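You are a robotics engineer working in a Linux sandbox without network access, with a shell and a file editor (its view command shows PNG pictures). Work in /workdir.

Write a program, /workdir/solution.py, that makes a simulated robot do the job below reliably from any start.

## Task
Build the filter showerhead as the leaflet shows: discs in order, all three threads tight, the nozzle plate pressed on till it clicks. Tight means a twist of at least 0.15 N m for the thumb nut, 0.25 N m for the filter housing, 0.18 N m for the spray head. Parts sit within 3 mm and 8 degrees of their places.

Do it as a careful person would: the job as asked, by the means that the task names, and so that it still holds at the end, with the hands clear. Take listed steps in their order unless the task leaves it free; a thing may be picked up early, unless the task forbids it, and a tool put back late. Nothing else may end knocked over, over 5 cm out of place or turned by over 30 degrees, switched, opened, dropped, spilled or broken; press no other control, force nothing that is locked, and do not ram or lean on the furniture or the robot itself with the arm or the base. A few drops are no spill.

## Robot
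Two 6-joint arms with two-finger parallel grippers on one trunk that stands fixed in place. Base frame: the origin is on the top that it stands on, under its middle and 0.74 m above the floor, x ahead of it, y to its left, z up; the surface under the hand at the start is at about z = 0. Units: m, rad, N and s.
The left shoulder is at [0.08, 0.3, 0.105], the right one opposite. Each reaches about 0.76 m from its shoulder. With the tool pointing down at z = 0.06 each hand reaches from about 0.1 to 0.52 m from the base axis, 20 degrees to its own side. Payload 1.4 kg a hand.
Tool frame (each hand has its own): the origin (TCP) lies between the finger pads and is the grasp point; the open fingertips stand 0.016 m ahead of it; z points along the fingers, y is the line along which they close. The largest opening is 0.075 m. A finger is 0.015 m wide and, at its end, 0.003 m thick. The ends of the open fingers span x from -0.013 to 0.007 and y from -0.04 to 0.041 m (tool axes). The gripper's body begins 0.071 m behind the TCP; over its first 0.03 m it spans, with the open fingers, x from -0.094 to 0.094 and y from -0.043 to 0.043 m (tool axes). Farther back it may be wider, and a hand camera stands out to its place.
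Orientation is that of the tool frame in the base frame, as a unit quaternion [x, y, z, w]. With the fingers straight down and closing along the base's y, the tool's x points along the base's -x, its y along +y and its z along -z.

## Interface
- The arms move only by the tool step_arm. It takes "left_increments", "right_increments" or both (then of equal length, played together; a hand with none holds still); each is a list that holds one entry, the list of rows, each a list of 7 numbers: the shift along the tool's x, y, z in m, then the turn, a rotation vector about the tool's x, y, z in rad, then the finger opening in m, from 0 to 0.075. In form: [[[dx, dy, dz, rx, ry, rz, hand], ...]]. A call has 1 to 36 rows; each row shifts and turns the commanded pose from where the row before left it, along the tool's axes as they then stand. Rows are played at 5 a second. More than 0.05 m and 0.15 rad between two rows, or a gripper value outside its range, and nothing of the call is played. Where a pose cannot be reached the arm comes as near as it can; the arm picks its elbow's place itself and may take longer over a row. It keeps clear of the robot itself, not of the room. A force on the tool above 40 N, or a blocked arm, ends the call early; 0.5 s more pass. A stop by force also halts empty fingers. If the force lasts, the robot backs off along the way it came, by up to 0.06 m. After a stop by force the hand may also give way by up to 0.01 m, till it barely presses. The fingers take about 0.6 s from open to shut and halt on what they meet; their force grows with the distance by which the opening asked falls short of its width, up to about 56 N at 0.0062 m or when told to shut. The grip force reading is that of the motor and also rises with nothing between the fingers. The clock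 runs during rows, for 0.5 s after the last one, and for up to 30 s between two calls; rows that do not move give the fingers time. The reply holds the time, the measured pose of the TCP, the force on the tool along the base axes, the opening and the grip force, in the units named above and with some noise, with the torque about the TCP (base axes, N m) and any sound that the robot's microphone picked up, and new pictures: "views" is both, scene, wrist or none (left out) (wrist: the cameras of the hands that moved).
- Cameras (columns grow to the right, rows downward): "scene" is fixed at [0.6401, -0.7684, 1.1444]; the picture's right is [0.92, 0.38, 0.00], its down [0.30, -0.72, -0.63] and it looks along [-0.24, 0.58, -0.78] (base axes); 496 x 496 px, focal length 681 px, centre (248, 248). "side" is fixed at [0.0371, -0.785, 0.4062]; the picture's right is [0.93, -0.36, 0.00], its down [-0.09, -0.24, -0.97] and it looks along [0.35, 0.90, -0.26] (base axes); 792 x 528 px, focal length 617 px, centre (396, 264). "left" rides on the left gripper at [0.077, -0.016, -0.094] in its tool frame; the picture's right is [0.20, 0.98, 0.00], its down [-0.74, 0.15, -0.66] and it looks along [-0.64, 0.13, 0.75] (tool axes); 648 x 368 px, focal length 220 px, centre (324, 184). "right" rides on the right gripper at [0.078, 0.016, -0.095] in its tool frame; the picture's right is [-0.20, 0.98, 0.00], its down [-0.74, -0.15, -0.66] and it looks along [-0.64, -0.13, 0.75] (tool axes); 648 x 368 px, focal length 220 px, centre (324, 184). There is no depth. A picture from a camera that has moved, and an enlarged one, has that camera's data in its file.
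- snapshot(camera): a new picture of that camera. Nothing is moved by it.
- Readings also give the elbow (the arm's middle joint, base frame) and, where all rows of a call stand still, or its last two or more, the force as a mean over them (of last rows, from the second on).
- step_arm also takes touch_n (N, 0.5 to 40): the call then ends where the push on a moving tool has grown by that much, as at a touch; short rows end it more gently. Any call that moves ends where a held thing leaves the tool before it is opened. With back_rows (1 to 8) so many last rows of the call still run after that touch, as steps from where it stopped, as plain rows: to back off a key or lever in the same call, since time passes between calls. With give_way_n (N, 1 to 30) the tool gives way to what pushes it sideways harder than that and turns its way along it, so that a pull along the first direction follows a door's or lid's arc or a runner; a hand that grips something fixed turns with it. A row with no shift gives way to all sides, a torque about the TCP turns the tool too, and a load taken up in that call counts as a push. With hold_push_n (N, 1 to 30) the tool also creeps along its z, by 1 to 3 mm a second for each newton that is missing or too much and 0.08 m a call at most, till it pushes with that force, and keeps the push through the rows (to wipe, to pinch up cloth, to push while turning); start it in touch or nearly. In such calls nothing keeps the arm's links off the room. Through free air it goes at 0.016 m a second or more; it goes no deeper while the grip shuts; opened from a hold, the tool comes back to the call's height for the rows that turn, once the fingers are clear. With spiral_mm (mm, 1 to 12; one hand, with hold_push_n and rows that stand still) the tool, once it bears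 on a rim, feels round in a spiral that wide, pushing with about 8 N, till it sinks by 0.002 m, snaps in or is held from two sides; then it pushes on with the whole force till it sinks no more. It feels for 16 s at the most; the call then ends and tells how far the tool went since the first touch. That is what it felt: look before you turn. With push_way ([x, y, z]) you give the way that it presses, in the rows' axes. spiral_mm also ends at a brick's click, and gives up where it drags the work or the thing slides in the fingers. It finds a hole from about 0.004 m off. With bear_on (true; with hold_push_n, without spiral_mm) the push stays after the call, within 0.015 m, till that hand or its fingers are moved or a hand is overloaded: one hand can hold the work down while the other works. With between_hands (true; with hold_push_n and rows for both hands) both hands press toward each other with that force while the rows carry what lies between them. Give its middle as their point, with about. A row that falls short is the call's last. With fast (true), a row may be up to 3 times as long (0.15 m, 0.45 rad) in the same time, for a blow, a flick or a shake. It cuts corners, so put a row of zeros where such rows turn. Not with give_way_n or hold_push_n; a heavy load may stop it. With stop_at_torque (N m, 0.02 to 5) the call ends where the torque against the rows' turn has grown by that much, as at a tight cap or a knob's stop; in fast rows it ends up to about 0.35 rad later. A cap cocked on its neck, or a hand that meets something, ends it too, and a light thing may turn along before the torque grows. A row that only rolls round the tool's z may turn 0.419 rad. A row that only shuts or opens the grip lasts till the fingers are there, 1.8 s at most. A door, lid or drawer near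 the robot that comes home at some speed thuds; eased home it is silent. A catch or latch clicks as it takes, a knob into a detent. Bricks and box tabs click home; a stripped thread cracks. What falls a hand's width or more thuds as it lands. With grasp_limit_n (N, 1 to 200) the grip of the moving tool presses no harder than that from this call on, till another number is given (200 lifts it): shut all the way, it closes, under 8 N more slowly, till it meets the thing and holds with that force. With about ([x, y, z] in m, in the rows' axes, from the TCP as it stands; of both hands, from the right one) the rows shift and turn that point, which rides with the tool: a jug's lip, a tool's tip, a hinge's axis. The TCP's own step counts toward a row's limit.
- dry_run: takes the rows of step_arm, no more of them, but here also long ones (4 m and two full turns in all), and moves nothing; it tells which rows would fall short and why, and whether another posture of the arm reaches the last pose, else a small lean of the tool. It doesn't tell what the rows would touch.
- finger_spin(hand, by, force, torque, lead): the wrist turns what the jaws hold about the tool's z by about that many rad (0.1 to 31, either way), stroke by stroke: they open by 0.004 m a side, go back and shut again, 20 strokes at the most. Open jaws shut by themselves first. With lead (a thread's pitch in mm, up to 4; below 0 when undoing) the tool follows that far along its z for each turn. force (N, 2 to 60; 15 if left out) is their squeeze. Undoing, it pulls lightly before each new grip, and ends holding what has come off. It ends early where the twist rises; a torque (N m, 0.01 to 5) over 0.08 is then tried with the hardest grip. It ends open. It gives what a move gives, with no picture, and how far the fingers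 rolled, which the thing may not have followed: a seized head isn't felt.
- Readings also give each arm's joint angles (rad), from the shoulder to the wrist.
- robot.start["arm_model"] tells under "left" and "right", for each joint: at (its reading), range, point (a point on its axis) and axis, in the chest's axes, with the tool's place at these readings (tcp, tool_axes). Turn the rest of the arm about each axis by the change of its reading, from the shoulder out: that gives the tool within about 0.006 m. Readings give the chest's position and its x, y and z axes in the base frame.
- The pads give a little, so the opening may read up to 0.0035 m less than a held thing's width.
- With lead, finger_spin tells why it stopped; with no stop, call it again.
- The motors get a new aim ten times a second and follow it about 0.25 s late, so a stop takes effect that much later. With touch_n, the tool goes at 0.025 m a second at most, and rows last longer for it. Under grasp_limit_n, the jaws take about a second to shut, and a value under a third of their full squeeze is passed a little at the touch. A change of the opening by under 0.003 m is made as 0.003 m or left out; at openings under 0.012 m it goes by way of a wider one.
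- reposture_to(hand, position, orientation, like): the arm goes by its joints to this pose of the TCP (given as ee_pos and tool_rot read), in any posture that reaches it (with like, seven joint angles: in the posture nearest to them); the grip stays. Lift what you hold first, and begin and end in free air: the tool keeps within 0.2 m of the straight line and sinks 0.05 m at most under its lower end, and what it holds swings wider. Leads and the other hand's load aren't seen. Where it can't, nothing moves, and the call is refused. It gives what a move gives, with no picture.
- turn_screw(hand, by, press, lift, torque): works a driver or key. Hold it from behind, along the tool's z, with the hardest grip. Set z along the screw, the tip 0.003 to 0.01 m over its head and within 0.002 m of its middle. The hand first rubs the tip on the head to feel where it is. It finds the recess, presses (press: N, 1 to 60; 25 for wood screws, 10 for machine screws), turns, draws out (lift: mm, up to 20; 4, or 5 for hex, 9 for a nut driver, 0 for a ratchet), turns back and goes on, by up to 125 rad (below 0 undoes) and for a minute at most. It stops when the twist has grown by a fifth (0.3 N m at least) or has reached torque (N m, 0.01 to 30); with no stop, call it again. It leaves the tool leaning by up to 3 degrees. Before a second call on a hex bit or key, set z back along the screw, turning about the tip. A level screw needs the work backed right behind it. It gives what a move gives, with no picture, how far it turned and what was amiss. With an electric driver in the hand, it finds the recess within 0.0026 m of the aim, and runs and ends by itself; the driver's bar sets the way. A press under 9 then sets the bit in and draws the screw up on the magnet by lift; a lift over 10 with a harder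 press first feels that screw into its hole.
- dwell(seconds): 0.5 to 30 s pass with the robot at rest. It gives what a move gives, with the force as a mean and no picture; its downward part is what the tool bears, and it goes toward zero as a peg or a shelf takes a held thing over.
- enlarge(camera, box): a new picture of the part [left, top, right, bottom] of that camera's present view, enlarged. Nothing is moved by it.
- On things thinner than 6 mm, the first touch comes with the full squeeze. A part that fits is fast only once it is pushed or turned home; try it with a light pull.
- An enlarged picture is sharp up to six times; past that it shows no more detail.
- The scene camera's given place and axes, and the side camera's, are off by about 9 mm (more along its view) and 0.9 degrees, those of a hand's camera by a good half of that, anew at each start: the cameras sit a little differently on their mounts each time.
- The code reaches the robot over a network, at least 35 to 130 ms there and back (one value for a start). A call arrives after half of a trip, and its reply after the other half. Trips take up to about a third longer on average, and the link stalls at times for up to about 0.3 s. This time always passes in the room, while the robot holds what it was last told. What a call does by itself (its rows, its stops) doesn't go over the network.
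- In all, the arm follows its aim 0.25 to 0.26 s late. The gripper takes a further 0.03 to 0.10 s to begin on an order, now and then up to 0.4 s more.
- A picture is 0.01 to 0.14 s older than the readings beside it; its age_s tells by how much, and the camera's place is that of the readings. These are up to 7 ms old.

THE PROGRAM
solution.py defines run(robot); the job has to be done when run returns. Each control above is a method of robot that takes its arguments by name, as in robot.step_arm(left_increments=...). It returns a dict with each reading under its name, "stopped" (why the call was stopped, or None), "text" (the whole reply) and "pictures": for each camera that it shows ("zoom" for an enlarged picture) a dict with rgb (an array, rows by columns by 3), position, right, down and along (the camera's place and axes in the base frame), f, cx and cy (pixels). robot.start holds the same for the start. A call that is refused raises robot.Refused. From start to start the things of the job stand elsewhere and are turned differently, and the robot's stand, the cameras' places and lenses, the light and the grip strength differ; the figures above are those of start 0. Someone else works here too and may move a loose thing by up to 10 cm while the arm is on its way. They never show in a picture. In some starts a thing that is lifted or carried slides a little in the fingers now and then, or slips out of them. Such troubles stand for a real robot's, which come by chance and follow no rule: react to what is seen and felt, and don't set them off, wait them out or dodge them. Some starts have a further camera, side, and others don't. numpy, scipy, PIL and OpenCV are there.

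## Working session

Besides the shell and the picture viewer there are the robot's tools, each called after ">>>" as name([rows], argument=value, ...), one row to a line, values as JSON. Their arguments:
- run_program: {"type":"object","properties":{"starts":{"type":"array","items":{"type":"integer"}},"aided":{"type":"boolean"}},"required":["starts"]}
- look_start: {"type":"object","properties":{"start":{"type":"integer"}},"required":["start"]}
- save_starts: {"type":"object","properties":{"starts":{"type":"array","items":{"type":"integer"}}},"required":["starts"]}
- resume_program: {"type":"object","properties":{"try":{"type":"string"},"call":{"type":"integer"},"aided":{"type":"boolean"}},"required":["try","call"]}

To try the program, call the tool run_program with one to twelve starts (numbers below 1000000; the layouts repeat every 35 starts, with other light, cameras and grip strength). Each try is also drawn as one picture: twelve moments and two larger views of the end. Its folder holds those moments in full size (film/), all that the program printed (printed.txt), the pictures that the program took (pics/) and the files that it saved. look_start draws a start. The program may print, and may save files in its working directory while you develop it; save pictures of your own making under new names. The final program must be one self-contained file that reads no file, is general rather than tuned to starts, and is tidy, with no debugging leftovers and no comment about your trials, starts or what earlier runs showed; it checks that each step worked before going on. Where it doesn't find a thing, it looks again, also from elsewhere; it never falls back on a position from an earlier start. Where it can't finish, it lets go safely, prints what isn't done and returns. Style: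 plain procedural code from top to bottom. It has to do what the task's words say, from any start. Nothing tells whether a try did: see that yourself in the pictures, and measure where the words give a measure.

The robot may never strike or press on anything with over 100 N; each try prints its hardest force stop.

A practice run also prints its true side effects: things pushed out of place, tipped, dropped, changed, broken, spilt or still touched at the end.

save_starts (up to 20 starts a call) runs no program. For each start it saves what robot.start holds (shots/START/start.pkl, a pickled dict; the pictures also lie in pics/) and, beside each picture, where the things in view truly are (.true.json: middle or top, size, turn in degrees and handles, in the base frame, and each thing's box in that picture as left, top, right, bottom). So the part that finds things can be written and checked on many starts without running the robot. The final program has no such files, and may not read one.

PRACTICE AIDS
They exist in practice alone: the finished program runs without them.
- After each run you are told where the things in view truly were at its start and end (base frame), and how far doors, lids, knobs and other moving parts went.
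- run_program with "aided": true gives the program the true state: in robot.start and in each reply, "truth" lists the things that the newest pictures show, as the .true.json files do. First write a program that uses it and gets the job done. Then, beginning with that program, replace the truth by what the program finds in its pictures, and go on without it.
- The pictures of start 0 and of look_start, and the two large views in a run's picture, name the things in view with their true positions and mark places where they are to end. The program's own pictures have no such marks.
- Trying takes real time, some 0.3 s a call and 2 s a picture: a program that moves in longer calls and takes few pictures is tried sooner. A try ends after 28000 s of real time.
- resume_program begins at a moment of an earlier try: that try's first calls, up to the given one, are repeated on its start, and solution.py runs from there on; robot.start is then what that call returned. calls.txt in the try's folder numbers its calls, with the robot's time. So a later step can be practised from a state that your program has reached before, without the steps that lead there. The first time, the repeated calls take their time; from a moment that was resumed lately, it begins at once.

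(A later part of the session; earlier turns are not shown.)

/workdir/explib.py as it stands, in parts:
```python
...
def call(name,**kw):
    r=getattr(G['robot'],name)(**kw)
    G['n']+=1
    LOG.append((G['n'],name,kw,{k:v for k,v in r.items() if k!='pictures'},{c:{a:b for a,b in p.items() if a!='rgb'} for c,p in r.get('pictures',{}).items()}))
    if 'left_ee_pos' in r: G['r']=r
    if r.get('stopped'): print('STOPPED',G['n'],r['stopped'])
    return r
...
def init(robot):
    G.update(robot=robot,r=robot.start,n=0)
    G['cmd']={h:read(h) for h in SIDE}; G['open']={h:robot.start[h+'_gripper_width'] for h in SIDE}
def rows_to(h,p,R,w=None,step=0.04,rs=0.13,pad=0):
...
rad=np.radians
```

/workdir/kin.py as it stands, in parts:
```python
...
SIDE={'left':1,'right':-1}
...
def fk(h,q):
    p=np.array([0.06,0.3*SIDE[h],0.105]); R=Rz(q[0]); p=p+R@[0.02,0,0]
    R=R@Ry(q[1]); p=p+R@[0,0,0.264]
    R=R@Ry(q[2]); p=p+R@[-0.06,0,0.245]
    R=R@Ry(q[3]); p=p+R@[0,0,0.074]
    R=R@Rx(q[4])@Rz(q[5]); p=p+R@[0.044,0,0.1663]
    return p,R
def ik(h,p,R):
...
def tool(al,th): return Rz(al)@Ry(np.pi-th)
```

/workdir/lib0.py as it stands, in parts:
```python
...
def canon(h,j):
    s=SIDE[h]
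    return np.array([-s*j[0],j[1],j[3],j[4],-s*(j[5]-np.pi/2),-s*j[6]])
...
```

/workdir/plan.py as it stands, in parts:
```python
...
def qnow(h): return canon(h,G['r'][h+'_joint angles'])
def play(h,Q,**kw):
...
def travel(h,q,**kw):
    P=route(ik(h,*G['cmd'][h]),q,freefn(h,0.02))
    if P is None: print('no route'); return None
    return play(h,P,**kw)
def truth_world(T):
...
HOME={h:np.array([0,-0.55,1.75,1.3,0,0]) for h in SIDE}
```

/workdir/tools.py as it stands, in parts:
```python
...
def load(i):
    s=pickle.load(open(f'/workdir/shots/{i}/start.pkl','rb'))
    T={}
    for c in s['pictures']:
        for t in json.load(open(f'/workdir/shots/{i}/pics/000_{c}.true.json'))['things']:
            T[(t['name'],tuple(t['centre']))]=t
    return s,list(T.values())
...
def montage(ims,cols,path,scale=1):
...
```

View /workdir/pics/m.png

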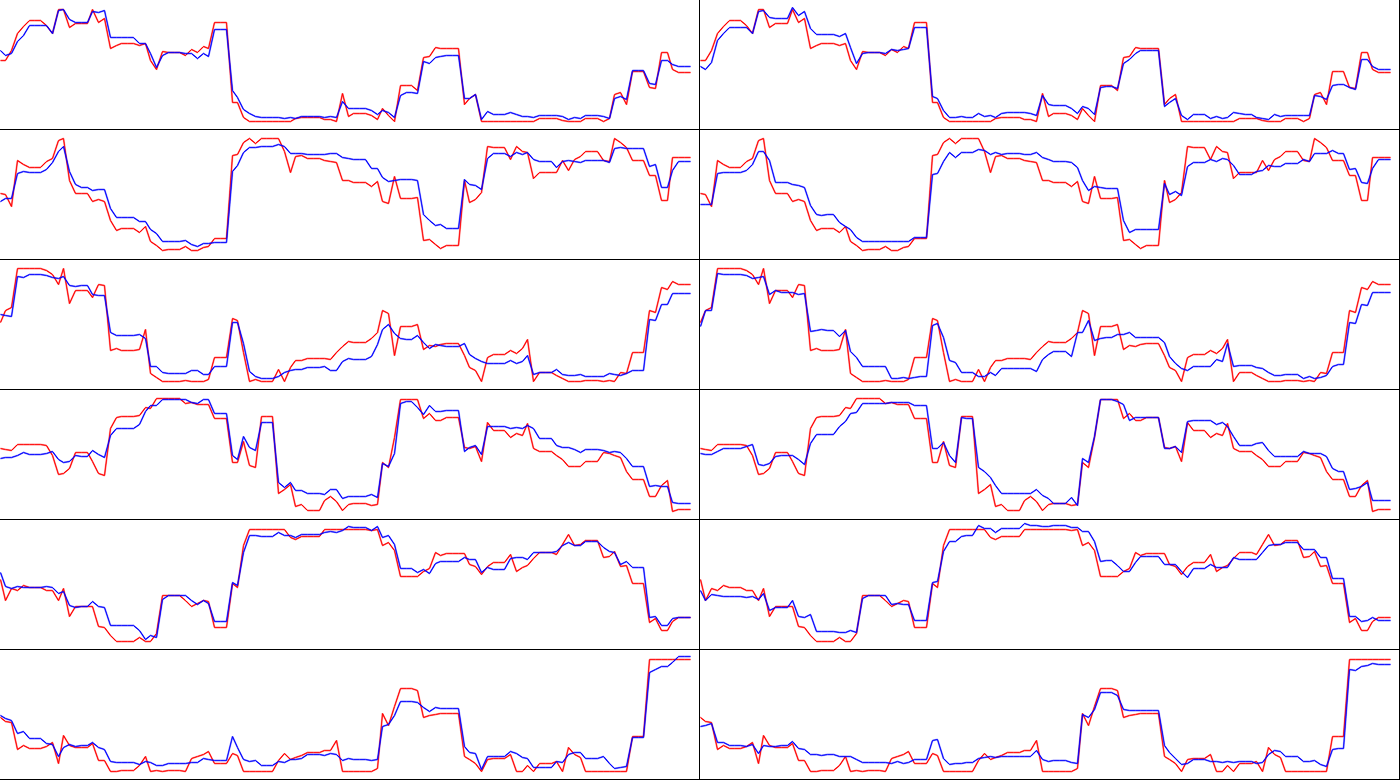

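```bash
cd /workdir; cat > a2.py <<'E'
import pickle,numpy as np,cv2,sys
from scipy.optimize import least_squares
from tools import montage
np.set_printoptions(precision=2,suppress=True,linewidth=200)
ims=[]
for run in ('011_start0','011_start35'):
  O=pickle.load(open(f'runs/{run}/db.pkl','rb'))
  c=np.array([o[1] for o in O])*1000; q=np.array([o[3] for o in O])*1000; e=c-q
  for j in range(6):
    im=np.full((300,230,3),255,np.uint8); im[150]=200; im[:,115]=200
    for i in range(1,len(O)):
        if i%40==0: continue
        cv2.circle(im,(int(115+4*(e[i-1,j]+c[i,j]-c[i-1,j])),int(150-10*e[i,j])),2,[(255,0,0),(0,160,0),(0,0,255)][i//40],-1)
    ims.append(im)
    s=''
    for b in range(3):
      sl=slice(40*b+1,40*b+40); dc=np.diff(c[40*b:40*b+40,j]); e0=e[40*b:40*b+39,j]; e1=e[sl,j]
      f1=lambda x:np.clip(e0+x[0]*dc,x[2]-x[1],x[2]+x[1])-e1
      f2=lambda x:x[2]+np.sign(dc)*x[1]+(e0-x[2]-np.sign(dc)*x[1])*np.exp(-abs(dc)*x[0]/x[1])-e1
      for f in (f1,f2):
        r=least_squares(f,[0.5,6,0],loss='soft_l1'); s+=f' {r.x} {np.sqrt((r.fun**2).mean()):.1f}'
      s+=' |'
    print(j,s)
montage(ims,6,'pics/m.png')
E
python3 a2.py
```

```text
0  [0.37 4.38 0.17] 1.8 [ 0.6   5.64 -1.32] 1.7 | [0.63 4.78 0.91] 0.9 [0.67 6.88 0.09] 1.2 | [0.77 4.12 0.02] 1.6 [ 0.75  2.83 -0.82] 1.5 |
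1  [ 0.89  6.9  -1.16] 1.2 [0.77 9.42 0.68] 1.3 | [ 0.99 11.55 -4.38] 1.2 [ 1.01 13.54 -5.98] 1.6 | [ 1.01  8.52 -2.49] 1.8 [ 0.89 11.65 -1.71] 2.0 |
2  [ 1.06  8.43 -2.09] 1.9 [ 1.07 10.89 -1.09] 2.0 | [1.15 9.47 2.9 ] 2.3 [1.12 8.98 1.58] 2.2 | [ 0.73 11.55 -0.01] 2.1 [ 0.72 10.88  2.84] 1.9 |
3  [ 0.88  9.97 -2.71] 2.3 [ 0.91 10.87 -3.93] 2.0 | [ 0.65  7.8  -4.02] 2.5 [ 0.56  6.36 -4.02] 2.5 | [ 0.79  6.62 -3.11] 1.7 [ 0.85  5.75 -2.53] 1.9 |
4  [ 1.07  6.28 -4.43] 2.5 [ 1.06  5.35 -1.99] 2.1 | [0.64 5.18 0.13] 1.4 [ 0.66  5.49 -0.27] 1.4 | [ 0.69  5.05 -0.12] 2.5 [ 0.61  3.67 -1.43] 2.2 |
5  [ 0.93  6.47 -1.77] 1.5 [ 0.92 11.8  -0.3 ] 1.4 | [1.04 8.48 0.85] 1.3 [ 0.88 10.51 -0.43] 1.7 | [ 0.91  6.53 -1.91] 2.8 [ 0.83 12.04 -3.55] 2.8 |
0  [ 0.49  6.43 -1.76] 1.6 [ 0.55  6.83 -3.04] 1.6 | [ 0.52  3.6  -1.4 ] 1.4 [ 0.66  3.78 -1.76] 1.4 | [0.55 6.31 3.09] 1.9 [0.56 5.37 0.14] 1.7 |
1  [ 0.83  9.16 -0.93] 1.6 [ 0.85 10.92 -1.17] 1.6 | [ 0.88 13.33 -1.62] 2.0 [ 0.89 16.14 -2.93] 2.2 | [1.28 9.73 0.4 ] 2.1 [ 1.15 13.11  0.89] 2.0 |
2  [ 0.9  13.35 -0.25] 3.1 [ 0.84 10.14 -3.59] 2.8 | [ 0.99  9.38 -1.43] 2.8 [ 1.39 10.91 -0.85] 3.3 | [1.03 7.73 1.13] 1.8 [ 1.04 10.66  0.8 ] 2.2 |
3  [ 0.83 10.22  1.59] 1.9 [ 0.91 15.82 -2.41] 2.1 | [ 1.4   6.31 -5.87] 3.0 [ 0.97  6.95 -6.23] 2.9 | [ 1.12  4.29 -3.77] 1.6 [ 1.02  4.83 -3.87] 1.8 |
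4  [ 0.6   6.74 -0.17] 2.2 [0.64 5.91 0.09] 2.2 | [ 1.02  8.48 -1.57] 2.1 [ 1.21  8.94 -2.3 ] 2.0 | [0.97 5.35 0.03] 1.6 [0.77 6.55 0.86] 1.7 |
5  [ 1.03  9.09 -1.56] 1.5 [ 0.88 13.35 -0.65] 1.3 | [ 0.78  5.44 -1.94] 1.3 [ 0.78  6.15 -2.39] 1.3 | [1.   7.61 1.  ] 1.7 [ 0.99 10.74 -2.52] 1.6 |
```

View /workdir/pics/m.png

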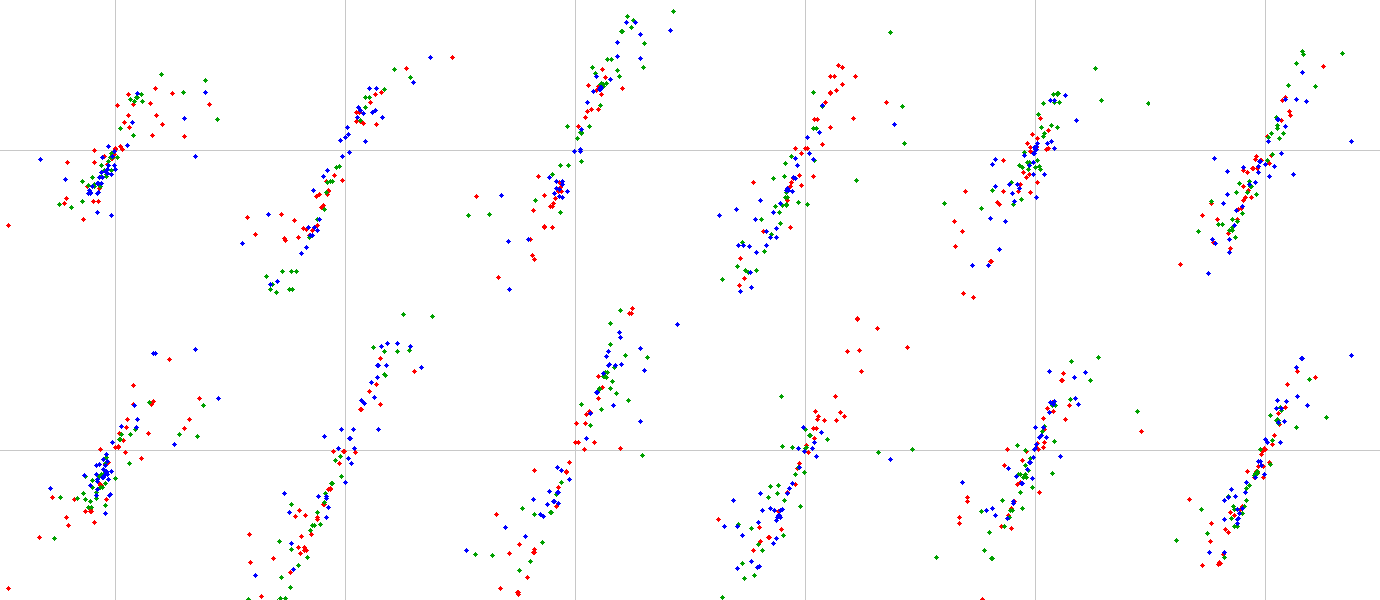

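```bash
cd /workdir; cat > a3.py <<'E'
import pickle,numpy as np
np.set_printoptions(precision=1,suppress=True,linewidth=200,formatter={'float':lambda x:f'{x:5.1f}'})
O=pickle.load(open(f'runs/011_start0/db.pkl','rb'))
c=np.array([o[1] for o in O])*1000; q=np.array([o[3] for o in O])*1000; e=c-q
for i in range(1,36): print(O[i][4],'dc',c[i]-c[i-1],'dq',q[i]-q[i-1],'e',e[i],O[i][6])
E
python3 a3.py
```

```text
1 dc [ -0.3  -0.6   8.2  -0.6 -14.6  -2.7] dq [ -3.3   2.0  -0.6   0.6 -10.2  -2.2] e [ -3.7   2.7   3.2   5.8  -9.7  -2.3] [0.2, 0.4, 0.1]
3 dc [  7.3  -8.0   2.6  -0.7   8.5  -0.7] dq [  1.4   0.2  -0.5   0.3  -1.1  -1.2] e [  2.2  -5.6   6.3   4.7  -0.1  -1.8] [0.7, -0.9, 0.9]
3 dc [ 12.1  32.5  27.3   4.6  -1.3 -19.4] dq [  8.6  17.7  28.3   1.1   1.0  -9.7] e [  5.7   9.3   5.3   8.3  -2.5 -11.5] [0.6, -0.4, 0.4]
1 dc [  4.5  -2.9   0.0  -0.4   3.1   2.9] dq [  4.1   1.7  -0.6   1.9  -0.5   1.3] e [  6.1   4.7   5.9   5.9   1.2  -9.9] [-0.5, -0.4, 0.2]
3 dc [  4.3  -1.9   0.0   0.4  -0.9  -2.1] dq [  6.9  -0.9   1.9  -1.0  -0.0  -5.0] e [  3.5   3.7   4.1   7.3   0.3  -6.9] [-0.5, -0.7, 0.4]
1 dc [  0.0   0.0   0.0   0.0   0.0   0.0] dq [  0.0   0.0   0.0   0.0   0.0   0.0] e [  3.5   3.7   4.1   7.3   0.3  -6.9] [-0.6, 0.1, -0.1]
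1 dc [  0.0   0.0   0.0   0.0   0.0   0.0] dq [  0.0   0.0   0.0   0.0   0.0   0.0] e [  3.5   3.7   4.1   7.3   0.3  -6.9] [0.4, 0.2, -0.5]
3 dc [ -3.4   3.9  -1.0  -0.9  -2.5   1.6] dq [ -0.1   2.1  -0.9   0.8   0.6  -3.3] e [  0.2   5.6   3.9   5.6  -2.8  -2.1] [-0.7, 1.2, -0.2]
1 dc [ -5.4   2.3  -3.1  -7.1  -0.2   2.6] dq [ -5.1   5.3  -1.5   1.1  -0.7  -0.9] e [ -0.0   2.5   2.3  -2.6  -2.2   1.4] [0.4, -0.5, 1.6]
3 dc [ 17.3  12.9  -7.3 -13.6  -7.1 -14.8] dq [ 15.9   7.4  -0.1  -5.3  -4.1  -8.1] e [  1.4   8.1  -4.9 -10.9  -5.2  -5.3] [-0.4, 0.0, -0.2]
1 dc [  0.0   1.0  11.4   0.4   8.6  19.9] dq [  1.0   3.4   0.9  -2.3   1.4   6.2] e [  0.4   5.7   5.6  -8.1   1.9   8.4] [0.2, -0.9, 0.9]
3 dc [-13.0 -30.0 -24.6   3.9 -20.0  -7.4] dq [ -7.3 -17.5  -6.3   0.8  -9.9   2.3] e [ -5.4  -6.8 -12.8  -5.1  -8.1  -1.3] [0.0, 0.3, 0.0]
1 dc [  2.8  -9.2   8.9  11.4   7.1  -1.1] dq [ -1.9  -9.5  -0.5   4.0  -1.2  -1.5] e [ -0.6  -6.5  -3.3   2.3   0.2  -0.9] [0.1, -0.1, 0.1]
3 dc [  0.0   0.0   0.0   0.0   0.0   0.0] dq [  0.2  -2.0   0.8  -0.8   0.1   0.2] e [ -0.8  -4.5  -4.1   3.1   0.1  -1.1] [-0.3, -0.1, -0.3]
1 dc [  0.0   0.0   0.0   0.0   0.0   0.0] dq [  0.0   0.0   0.0   0.0   0.0   0.0] e [ -0.8  -4.5  -4.1   3.1   0.1  -1.1] [-0.6, -0.4, -0.2]
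3 dc [ 10.2  -5.2  -4.9  -6.6   0.5   2.7] dq [  7.9  -1.8  -6.4   4.2   3.9   2.2] e [  1.5  -7.9  -2.6  -7.7  -3.3  -0.6] [0.0, -0.8, -0.2]
1 dc [ -9.3   1.1   9.6  -8.5 -14.7 -12.3] dq [ -0.9   0.7  -1.1  -2.7  -3.6  -3.7] e [ -7.0  -7.5   8.1 -13.6 -14.4  -9.2] [0.5, 0.4, -0.6]
1 dc [  2.8  -1.3  -0.5  -1.4  -1.0   0.1] dq [  1.0  -0.2   0.4  -2.1  -0.7  -0.8] e [ -5.1  -8.6   7.2 -12.9 -14.7  -8.3] [0.2, 0.1, 0.5]
1 dc [-21.6 -13.9 -46.8  33.2  -5.5  -7.3] dq [-19.2 -14.0 -26.6  15.6 -13.1  -9.1] e [ -7.6  -8.4 -13.0   4.8  -7.1  -6.5] [0.0, 1.2, -1.4]
3 dc [  2.3  -6.6   1.8   8.0  -3.8   0.0] dq [ -0.1  -6.2  -2.2   5.4   0.3  -0.6] e [ -5.2  -8.9  -9.0   7.4 -11.2  -5.9] [0.3, 0.7, -0.3]
1 dc [  1.3   0.8  -1.5   1.1   0.0   0.1] dq [  0.0   0.0   0.0   0.0   0.0   0.0] e [ -3.9  -8.1 -10.5   8.4 -11.2  -5.9] [-0.5, 0.2, -0.7]
1 dc [  0.0   0.0   0.0   0.0   0.0   0.0] dq [  0.0   0.0   0.0   0.0   0.0   0.0] e [ -3.9  -8.1 -10.5   8.4 -11.2  -5.9] [0.1, 0.5, -0.5]
3 dc [  0.0   0.0   0.0   0.0   0.0   0.0] dq [  0.0   0.0   0.0   0.0   0.0   0.0] e [ -3.9  -8.1 -10.5   8.4 -11.2  -5.9] [-0.9, 0.4, -0.4]
1 dc [ -1.3  -2.4   0.4   0.8   2.4   3.8] dq [ -4.0  -2.6   0.9   2.7  -3.3  -1.5] e [ -1.2  -7.8 -11.0   6.6  -5.5  -0.7] [-0.2, 0.9, -1.6]
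1 dc [  1.0   3.8  14.3   5.7  -2.4   6.7] dq [  0.3   0.0  -3.1   9.1  -6.8   2.2] e [ -0.5  -4.1   6.5   3.1  -1.0   3.8] [0.6, 1.1, 0.3]
1 dc [-11.6 -10.8 -31.1  -1.1   0.0 -10.5] dq [ -7.2  -5.7 -20.0   4.7   3.2  -0.7] e [ -4.9  -9.1  -4.7  -2.7  -4.2  -6.0] [-0.3, -0.2, -0.5]
3 dc [ -6.9  -2.6  -3.0   7.0   5.7   0.5] dq [-10.5  -3.0   0.0  -0.0  -1.7  -1.8] e [ -1.3  -8.7  -7.7   4.3   3.2  -3.6] [-0.4, -0.8, -0.5]
1 dc [ 13.0  -3.9  -2.6   0.0  26.8  -0.5] dq [  9.2  -5.5  -4.2   3.8  26.8  -0.1] e [  2.6  -7.0  -6.0   0.6   3.1  -4.0] [-0.9, 0.6, -1.3]
1 dc [ -0.8   1.3   0.0   0.0   0.2   0.5] dq [  1.8  -0.0  -0.4   0.4   3.2   1.3] e [  0.0  -5.8  -5.7   0.1   0.1  -4.8] [0.5, 0.3, -0.5]
1 dc [  0.0   0.0   0.0   0.0   0.0   0.0] dq [  0.0   0.0   0.0   0.0   0.0   0.0] e [  0.0  -5.8  -5.7   0.1   0.1  -4.8] [0.1, 0.8, -1.2]
1 dc [  0.0   0.0   0.0   0.0   0.0   0.0] dq [  0.0   0.0   0.0   0.0   0.0   0.0] e [  0.0  -5.8  -5.7   0.1   0.1  -4.8] [0.2, 0.5, -0.2]
1 dc [ -1.8   1.7   0.2  -3.0  -3.8  -0.5] dq [ -0.4   0.2  -0.1  -0.1  -0.3  -0.3] e [ -1.4  -4.2  -5.4  -2.8  -3.4  -5.0] [-0.3, -0.8, 0.3]
3 dc [  3.8  -3.0  -0.2   0.3  -4.4   9.3] dq [ -0.4  -2.6   2.1  -2.6  -3.6   1.3] e [  2.7  -4.6  -7.7   0.1  -4.2   3.0] [1.2, -0.9, 0.4]
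1 dc [ -2.0   0.0   0.0  -1.1   2.4   1.4] dq [ -3.8  -1.4  -0.0  -0.6  -2.5  -0.5] e [  4.5  -3.2  -7.7  -0.4   0.7   4.9] [0.1, 0.4, 0.3]
1 dc [  4.3   2.7   0.0  -0.5   2.2   1.3] dq [  4.1   2.5  -3.2   2.7   2.8   2.8] e [  4.7  -3.0  -4.5  -3.6   0.1   3.4] [-0.3, -0.4, 0.6]
```

```bash
cd /workdir; cat > e5.py <<'E'
def run(robot):
    init(robot); T={(t['name'],t['centre'][0]):t for t in robot.start['truth']}
    truth_world(list(T.values())); rs=np.random.RandomState(0)
    for h in SIDE: play(h,[qnow(h),HOME[h]])
    h='left'; out=[]
    p=np.array([0.35,0.15,0.2]); R=tool(rad(-30),rad(42)); travel(h,ik(h,p,R)); s=1
    for n,d,k in ((1,0.0003,24),(1,0.001,12),(1,0.003,8),(10,0.0003,6),(10,0.001,4),(30,0.0001,6),(3,0.0003,14)):
        s=-s
        for i in range(k):
            p=p+[0,0,s*n*d]
            r=call('step_arm',left_increments=[rows_to(h,p,R,step=d*1.0001)])
            out.append(((n,d),ik(h,p,R),ik(h,np.array(r['left_ee_pos']),fk(h,qnow(h))[1]),p,np.array(r['left_ee_pos']),r['t']))
    pickle.dump(out,open('db.pkl','wb'))
E
cat kin.py explib.py plan.py e5.py > solution.py
cat > a3.py <<'E'
import pickle,numpy as np,glob
np.set_printoptions(precision=1,suppress=True,linewidth=200,formatter={'float':lambda x:f'{x:5.1f}'})
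O=pickle.load(open(sorted(glob.glob('runs/*/db.pkl'))[-1],'rb'))
for a,o in zip(O,O[1:]): print(o[0],'dq',(o[2]-a[2])*1000,'e',(o[1]-o[2])*1000,'p',(o[4]-o[3])*1000)
E
```

```text
(no output)
```

>>> run_program(starts=[0], aided=true)

```text
start 0: the program ran to its end; ended at 126 s after 77 calls; force stops 0; side effects: none; picture: runs/012_start0/film.png
truly, at the start (base frame, m): housing seal middle [0.332, -0.222, 0.019], turned -85.0 degrees; mesh screen middle [0.548, -0.107, 0.004], turned 136.0 degrees; copper filter disc middle [0.422, 0.104, 0.007], turned -140.0 degrees; calcium filter disc middle [0.309, 0.22, 0.007], turned 124.0 degrees; carbon filter disc middle [0.504, 0.269, 0.007], turned 155.0 degrees; clay filter disc middle [0.542, 0.103, 0.007], turned 165.0 degrees; zeolite filter disc middle [0.411, 0.199, 0.007], turned 30.0 degrees; mesh screen middle [0.247, 0.054, 0.004], turned -2.0 degrees; flow limiter middle [0.33, -0.131, 0.01], turned 85.0 degrees; rubber washer middle [0.34, -0.28, 0.02], turned -90.0 degrees; thumb nut middle [0.33, 0.102, 0.007], turned -65.0 degrees; filter housing middle [0.605, -0.172, 0.029], turned 79.0 degrees; spray head middle [0.299, -0.025, 0.031], turned 76.0 degrees; nozzle plate middle [0.427, -0.155, 0.007], turned -76.0 degrees; leaflet middle [0.715, 0.176, 0.133], turned -90.0 degrees
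truly, at the end (base frame, m): housing seal middle [0.332, -0.222, 0.019], turned -85.0 degrees; mesh screen middle [0.548, -0.107, 0.004], turned 136.0 degrees; copper filter disc middle [0.422, 0.104, 0.007], turned -140.0 degrees; calcium filter disc middle [0.309, 0.22, 0.007], turned 124.0 degrees; carbon filter disc middle [0.504, 0.269, 0.007], turned 155.0 degrees; clay filter disc middle [0.542, 0.103, 0.007], turned 165.0 degrees; zeolite filter disc middle [0.411, 0.199, 0.007], turned 30.0 degrees; mesh screen middle [0.247, 0.054, 0.004], turned -2.0 degrees; flow limiter middle [0.33, -0.131, 0.01], turned 85.0 degrees; rubber washer middle [0.34, -0.28, 0.02], turned -90.0 degrees; thumb nut middle [0.33, 0.102, 0.007], turned -65.0 degrees; filter housing middle [0.605, -0.172, 0.029], turned 79.0 degrees; spray head middle [0.299, -0.025, 0.031], turned 76.0 degrees; nozzle plate middle [0.427, -0.155, 0.007], turned -76.0 degrees; leaflet middle [0.715, 0.176, 0.133], turned -90.0 degrees
```

```bash
cd /workdir; python3 a3.py
```

```text
(1, 0.0003) dq [ -0.5   1.5  -2.5   3.0  -0.4   1.6] e [ -7.3   1.2   2.1  -2.9   1.6   2.9] p [  0.8   2.4   0.8]
(1, 0.0003) dq [  0.3   0.2  -0.2  -0.0   0.9  -1.0] e [ -7.6   0.8   3.7  -4.0   0.7   3.9] p [  0.8   2.3   1.1]
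(1, 0.0003) dq [ -3.6   0.8   0.6  -1.4   0.3   0.3] e [ -4.0  -0.2   4.4  -3.8   0.4   3.6] p [  0.5   1.1   1.1]
(1, 0.0003) dq [ -0.6  -0.1   0.1  -0.1  -1.8  -2.0] e [ -3.3  -0.4   5.7  -4.8   2.2   5.6] p [  0.5   1.1   1.4]
(1, 0.0003) dq [  0.0   0.0   0.0   0.0   0.0   0.0] e [ -3.3  -0.6   7.1  -6.0   2.2   5.6] p [  0.5   1.1   1.7]
(1, 0.0003) dq [  0.0   0.0   0.0   0.0   0.0   0.0] e [ -3.3  -0.8   8.4  -7.1   2.2   5.6] p [  0.5   1.1   2.0]
(1, 0.0003) dq [  0.0   0.0   0.0   0.0   0.0   0.0] e [ -3.3  -1.0   9.8  -8.3   2.2   5.6] p [  0.5   1.1   2.3]
(1, 0.0003) dq [  0.0   0.0   0.0   0.0   0.0   0.0] e [ -3.3  -1.2  11.2  -9.4   2.2   5.6] p [  0.5   1.1   2.6]
(1, 0.0003) dq [  0.0   0.0   0.0   0.0   0.0   0.0] e [ -3.3  -1.4  12.5 -10.6   2.2   5.6] p [  0.5   1.1   2.9]
(1, 0.0003) dq [ -0.0  -1.2   3.0  -2.8  -0.0   0.0] e [ -3.3  -0.5  10.9  -8.9   2.2   5.6] p [  0.5   1.1   2.8]
(1, 0.0003) dq [  0.0   0.0   0.0   0.0   0.0   0.0] e [ -3.3  -0.7  12.3 -10.1   2.2   5.6] p [  0.5   1.1   3.1]
(1, 0.0003) dq [  0.6   0.0   3.2   0.8   0.4   2.4] e [ -3.9  -0.9  10.5 -12.1   1.8   3.1] p [  0.0   1.6   2.1]
(1, 0.0003) dq [  0.4  -1.5   5.1  -3.6   0.2  -1.7] e [ -4.3   0.4   6.7  -9.6   1.6   4.9] p [ -0.2   1.7   1.4]
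(1, 0.0003) dq [  0.0   0.0   0.0   0.0   0.0   0.0] e [ -4.3   0.2   8.0 -10.8   1.6   4.9] p [ -0.2   1.7   1.7]
(1, 0.0003) dq [ -1.3   1.2   2.2  -1.4  -0.8  -0.9] e [ -3.0  -1.2   7.2 -10.5   2.4   5.8] p [ -0.3   1.4   1.0]
(1, 0.0003) dq [  0.0   0.0   0.0   0.0   0.0   0.0] e [ -3.0  -1.4   8.6 -11.7   2.4   5.8] p [ -0.3   1.4   1.3]
(1, 0.0003) dq [  0.6  -1.3   2.0  -2.7  -0.9   1.0] e [ -3.6  -0.3   8.0 -10.1   3.3   4.8] p [  0.0   1.7   1.6]
(1, 0.0003) dq [  0.1  -0.1   0.1   0.1   1.4   1.6] e [ -3.7  -0.4   9.3 -11.4   1.9   3.3] p [ -0.1   1.6   1.9]
(1, 0.0003) dq [ -0.9  -0.9   5.3  -3.5  -0.6  -0.7] e [ -2.8   0.3   5.3  -9.0   2.5   3.9] p [ -0.4   1.5   0.9]
(1, 0.0003) dq [  0.0   0.0   0.0   0.0   0.0   0.0] e [ -2.8   0.1   6.6 -10.2   2.5   3.9] p [ -0.4   1.5   1.2]
(1, 0.0003) dq [  0.0   0.0   0.0   0.0   0.0   0.0] e [ -2.8  -0.1   7.9 -11.3   2.5   3.9] p [ -0.4   1.5   1.5]
(1, 0.0003) dq [ -0.4   1.8   2.8  -1.6  -0.2  -0.3] e [ -2.5  -2.1   6.5 -10.8   2.8   4.2] p [ -0.4   1.4   0.4]
(1, 0.0003) dq [  1.1   0.3   0.2  -0.4   0.7   0.8] e [ -3.5  -2.6   7.7 -11.6   2.0   3.4] p [ -0.2   1.6   0.6]
(1, 0.001) dq [ -0.7  -0.4  -0.1   0.5  -0.5  -0.5] e [ -2.8  -1.5   3.3  -8.2   2.5   3.9] p [ -0.4   1.5  -0.3]
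(1, 0.001) dq [  1.1   0.3  -0.3  -0.1   0.7   0.8] e [ -3.9  -1.2  -1.0  -4.3   1.8   3.1] p [ -0.2   1.7  -1.3]
(1, 0.001) dq [ -0.9  -0.0   0.0  -0.0  -0.6  -0.7] e [ -3.0  -0.6  -5.5  -0.4   2.4   3.8] p [ -0.3   1.5  -2.3]
(1, 0.001) dq [  0.5  -0.3  -1.6  -0.1   0.4   0.4] e [ -3.5   0.4  -8.4   3.5   2.0   3.4] p [  0.0   1.5  -2.6]
(1, 0.001) dq [  0.2   0.8  -7.6   4.8   0.1   0.1] e [ -3.7   0.3  -5.3   2.5   1.9   3.3] p [  0.3   1.4  -1.6]
(1, 0.001) dq [ -0.5  -0.2   0.1   0.0  -0.4  -0.4] e [ -3.2   1.2 -10.0   6.3   2.3   3.7] p [  0.2   1.3  -2.6]
(1, 0.001) dq [  0.4  -1.2  -6.6   2.9   1.6   1.8] e [ -3.6   3.1  -7.9   7.2   0.7   1.9] p [  0.5   1.1  -1.1]
(1, 0.001) dq [  1.2   0.7  -4.5   3.8  -0.6  -0.6] e [ -4.8   3.1  -8.0   7.3   1.2   2.5] p [  0.7   1.5  -1.1]
(1, 0.001) dq [ -1.1   0.5  -1.0   2.5  -0.7  -0.8] e [ -3.7   3.4 -11.6   8.6   1.9   3.3] p [  0.3   1.4  -2.2]
(1, 0.001) dq [ -2.1  -1.2  -5.8   5.0  -0.0  -0.1] e [ -1.6   5.3 -10.3   7.5   2.0   3.3] p [ -0.2   0.9  -1.3]
(1, 0.001) dq [  0.7   1.1  -4.7   5.6   0.5   0.5] e [ -2.4   5.0 -10.3   5.8   1.5   2.8] p [ -0.4   1.2  -1.6]
(1, 0.001) dq [  0.4   0.3  -6.5   4.2   0.2   0.3] e [ -2.7   5.4  -8.4   5.4   1.3   2.5] p [ -0.2   1.2  -0.8]
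(1, 0.003) dq [ -1.3  -1.7   2.7  -3.0  -0.9  -0.9] e [ -1.5   4.8   2.7  -3.1   2.1   3.5] p [ -0.3   0.9   2.1]
(1, 0.003) dq [  0.5   2.3   4.2  -4.5   0.4   0.4] e [ -2.0   0.3  12.2 -10.1   1.7   3.1] p [  0.2   0.8   3.4]
(1, 0.003) dq [  0.4  -2.7  16.2 -14.5   0.2   0.3] e [ -2.4   1.0   9.6  -7.1   1.5   2.8] p [  0.4   0.8   3.0]
(1, 0.003) dq [ -0.3   3.6   7.1  -3.8  -1.5  -1.7] e [ -2.1  -4.6  16.0 -14.9   3.0   4.5] p [  0.4   0.9   2.7]
(1, 0.003) dq [ -1.4  -2.1  12.9 -11.8   0.4   0.5] e [ -0.7  -4.3  16.5 -14.6   2.6   4.0] p [  0.3   0.4   3.0]
(1, 0.003) dq [  0.9   1.5  15.8 -14.3   0.6   0.7] e [ -1.6  -7.5  13.9 -11.9   2.0   3.3] p [  0.8   0.4   1.4]
(1, 0.003) dq [  0.5   0.5  10.7 -10.2   0.4  -1.6] e [ -2.2  -9.6  16.2 -13.2   1.6   4.9] p [  1.1   0.3   1.5]
(1, 0.003) dq [  0.8  -0.5  15.9 -11.5  -0.8   1.1] e [ -3.0 -10.5  13.3 -13.3   2.4   3.8] p [  0.9   0.9   0.1]
(10, 0.0003) dq [ -1.5  -1.5   1.2  -0.7   0.3   0.4] e [ -1.4  -7.6  -0.9  -1.0   2.1   3.5] p [  0.5   0.5  -2.8]
(10, 0.0003) dq [  2.1   2.1  -6.3   4.3   1.4   1.6] e [ -3.6  -8.2  -7.6   6.2   0.7   1.9] p [  1.1   0.8  -4.6]
(10, 0.0003) dq [ -2.5  -2.9 -10.6   9.5  -1.7  -1.9] e [ -1.1  -3.6 -10.2   8.3   2.3   3.7] p [  0.5   0.4  -3.9]
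(10, 0.0003) dq [  2.0   1.4 -13.1   8.8   1.3   1.5] e [ -3.1  -3.1 -10.5  11.0   1.0   2.3] p [  1.2   0.6  -3.5]
(10, 0.0003) dq [ -1.6  -0.9 -13.2  12.0  -1.1  -1.2] e [ -1.4  -0.3 -10.8  10.5   2.1   3.5] p [  0.7   0.4  -2.8]
(10, 0.0003) dq [ -0.4   0.7 -13.6  12.0  -0.2  -0.3] e [ -1.1   1.1 -10.7  10.1   2.3   3.7] p [  0.5   0.4  -2.4]
(10, 0.001) dq [  0.9  -0.8  25.9 -21.0   0.6   0.7] e [ -2.0  -4.5   8.3  -7.3   1.7   3.1] p [  0.6   0.6   0.8]
(10, 0.001) dq [ -0.5  -2.0  40.6 -34.6  -0.4  -0.4] e [ -1.4  -7.4  11.2 -11.2   2.1   3.5] p [  0.5   0.5   0.5]
(10, 0.001) dq [  0.5  -3.5  41.8 -36.2   0.4   0.4] e [ -2.0  -7.4  11.7 -13.8   1.7   3.1] p [  0.2   0.8   0.4]
(10, 0.001) dq [  0.4  -4.3  46.3 -40.9   0.2   0.3] e [ -2.4  -5.2   6.6 -12.0   1.5   2.8] p [ -0.4   1.2  -0.6]
(30, 0.0001) dq [ -2.0  -0.4   0.3   0.0  -1.3  -1.5] e [ -0.4  -4.3  -5.9  -0.3   2.8   4.3] p [ -0.7   0.8  -3.6]
(30, 0.0001) dq [  0.9  -0.1 -17.7  16.8   0.6   0.7] e [ -1.3  -3.7  -0.5  -5.3   2.2   3.6] p [ -0.6   1.0  -2.0]
(30, 0.0001) dq [  0.7  -0.0 -15.8  11.9   0.5   0.5] e [ -2.0  -2.9   2.9  -5.5   1.7   3.1] p [  0.0   0.9  -0.5]
(30, 0.0001) dq [  1.0  -0.4 -17.8  16.2   1.7   0.8] e [ -3.0  -1.7   8.2 -10.1   0.1   2.3] p [  0.0   1.0   1.3]
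(30, 0.0001) dq [ -0.4   1.0 -19.0  18.0  -0.2  -0.3] e [ -2.7  -1.7  14.6 -16.4   0.3   2.6] p [ -0.2   1.0   2.9]
(30, 0.0001) dq [  0.4  -1.5 -15.1  11.7   0.2   0.3] e [ -3.0   1.0  16.9 -16.5   0.0   2.3] p [  0.0   1.0   4.6]
(3, 0.0003) dq [  0.0   0.0   0.0   0.0   0.0   0.0] e [ -3.0   0.6  20.8 -19.9   0.0   2.3] p [  0.0   1.0   5.5]
(3, 0.0003) dq [  0.0   0.0   0.0   0.0   0.0   0.0] e [ -3.0   0.3  24.6 -23.4   0.0   2.3] p [  0.0   1.0   6.4]
(3, 0.0003) dq [  0.0   0.0   0.0   0.0   0.0   0.0] e [ -3.0  -0.0  28.4 -26.9   0.0   2.3] p [  0.0   1.0   7.3]
(3, 0.0003) dq [  0.0  -0.0   0.4  -0.4   0.0   0.0] e [ -3.0  -0.3  31.8 -30.0   0.0   2.3] p [  0.0   1.0   8.1]
(3, 0.0003) dq [ -0.4   0.2  -0.1  -0.1  -0.2  -0.3] e [ -2.7  -0.8  35.7 -33.5   0.3   2.6] p [  0.0   0.9   9.0]
(3, 0.0003) dq [  0.2   0.3  -0.2  -0.1   0.1   0.1] e [ -2.8  -1.4  39.7 -36.9   0.2   2.4] p [  0.1   0.9   9.9]
(3, 0.0003) dq [ -0.6   1.3   1.5  -2.7  -0.1   1.1] e [ -2.3  -3.0  42.0 -37.7   0.2   1.4] p [  0.4   0.6  10.2]
(3, 0.0003) dq [ -1.1  -1.2   7.4  -4.3  -0.7  -0.8] e [ -1.2  -2.1  38.4 -36.9   0.9   2.2] p [ -0.2   0.6   9.2]
(3, 0.0003) dq [  2.1  -0.6   5.2  -4.7  -0.3  -1.4] e [ -3.3  -1.7  36.9 -35.7   1.2   3.6] p [  0.1   1.2   8.9]
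(3, 0.0003) dq [ -0.2   1.2  -0.3   1.1  -0.1  -0.1] e [ -3.1  -3.2  41.0 -40.3   1.3   3.7] p [  0.0   1.2   9.4]
(3, 0.0003) dq [ -0.6   0.7   3.0  -2.6   0.9   1.0] e [ -2.5  -4.1  41.7 -41.2   0.4   2.7] p [ -0.1   0.9   9.3]
(3, 0.0003) dq [  1.0   0.0   3.9  -2.9  -0.7  -0.7] e [ -3.5  -4.3  41.6 -41.8   1.1   3.4] p [  0.0   1.3   9.1]
(3, 0.0003) dq [ -0.9  -0.2   3.1  -3.9  -0.6  -0.7] e [ -2.6  -4.3  42.2 -41.4   1.7   4.1] p [  0.1   1.0   9.4]
(3, 0.0003) dq [  0.1   0.7   0.8  -2.4   1.4   1.6] e [ -2.7  -5.2  45.1 -42.5   0.3   2.6] p [  0.4   0.7  10.1]
```

```bash
cd /workdir; sed -n '3p;60p;70p' runs/012_start0/calls.txt | cut -c1-400; sed -n '10p' runs/011_start0/calls.txt | cut -c1-400; cat > a4.py <<'E'
import pickle,numpy as np,glob
from lib0 import *
np.set_printoptions(precision=1,suppress=True,linewidth=200,formatter={'float':lambda x:f'{x:5.1f}'})
L=pickle.load(open('runs/009_start0/log.pkl','rb')); s=pickle.load(open('shots/0/start.pkl','rb'))
h='left'
for dp,dr in ((9,9),(4,9),(4,4),(4,3),(5,5)):
  p=np.array(s[h+'_ee_pos']); R=Ro.from_quat(s[h+'_tool_rot']).as_matrix(); E=[]
  for l in L:
    if h+'_increments' in l[2]:
        for r in l[2][h+'_increments'][0]:
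            p=p+R@np.round(r[:3],dp); R=R@Ro.from_rotvec(np.round(r[3:6],dr)).as_matrix()
        q=ik(h,p,R); E.append((q-canon(h,l[3][h+'_joint angles']))*1000)
  E=np.array(E); print(dp,dr,E.mean(0),E.std(0),np.abs(E).max(0))
E
python3 a4.py
```

```text
3 6.4 s step_arm
60 88.6 s step_arm
70 117.0 s step_arm
10 13.8 s step_arm
9 9 [ -0.9  -1.9   2.0  -4.2  -1.9  -1.8] [  6.4   9.6  10.6   8.7   8.1   9.0] [ 15.8  17.3  18.9  23.3  17.3  19.7]
4 9 [ -0.3  -2.3   1.3  -3.3  -1.6  -1.3] [  6.7   9.4  10.7   8.7   8.3   9.2] [ 15.9  16.8  18.7  21.5  17.4  19.9]
4 4 [ -0.0  -2.3   1.5  -3.8  -1.2  -1.2] [  6.8   9.3  10.7   8.6   8.5   9.3] [ 16.0  16.5  18.1  22.1  17.5  20.1]
4 3 [ -1.5  -1.9   3.2  -6.2  -4.7  -3.9] [  6.9  10.6  10.6   8.7   8.9   9.4] [ 19.3  18.9  19.0  23.5  22.0  23.6]
5 5 [ -1.0  -1.9   1.8  -4.0  -1.9  -1.9] [  6.4   9.6  10.6   8.7   8.1   9.0] [ 15.8  17.3  18.7  23.1  17.3  19.7]
```

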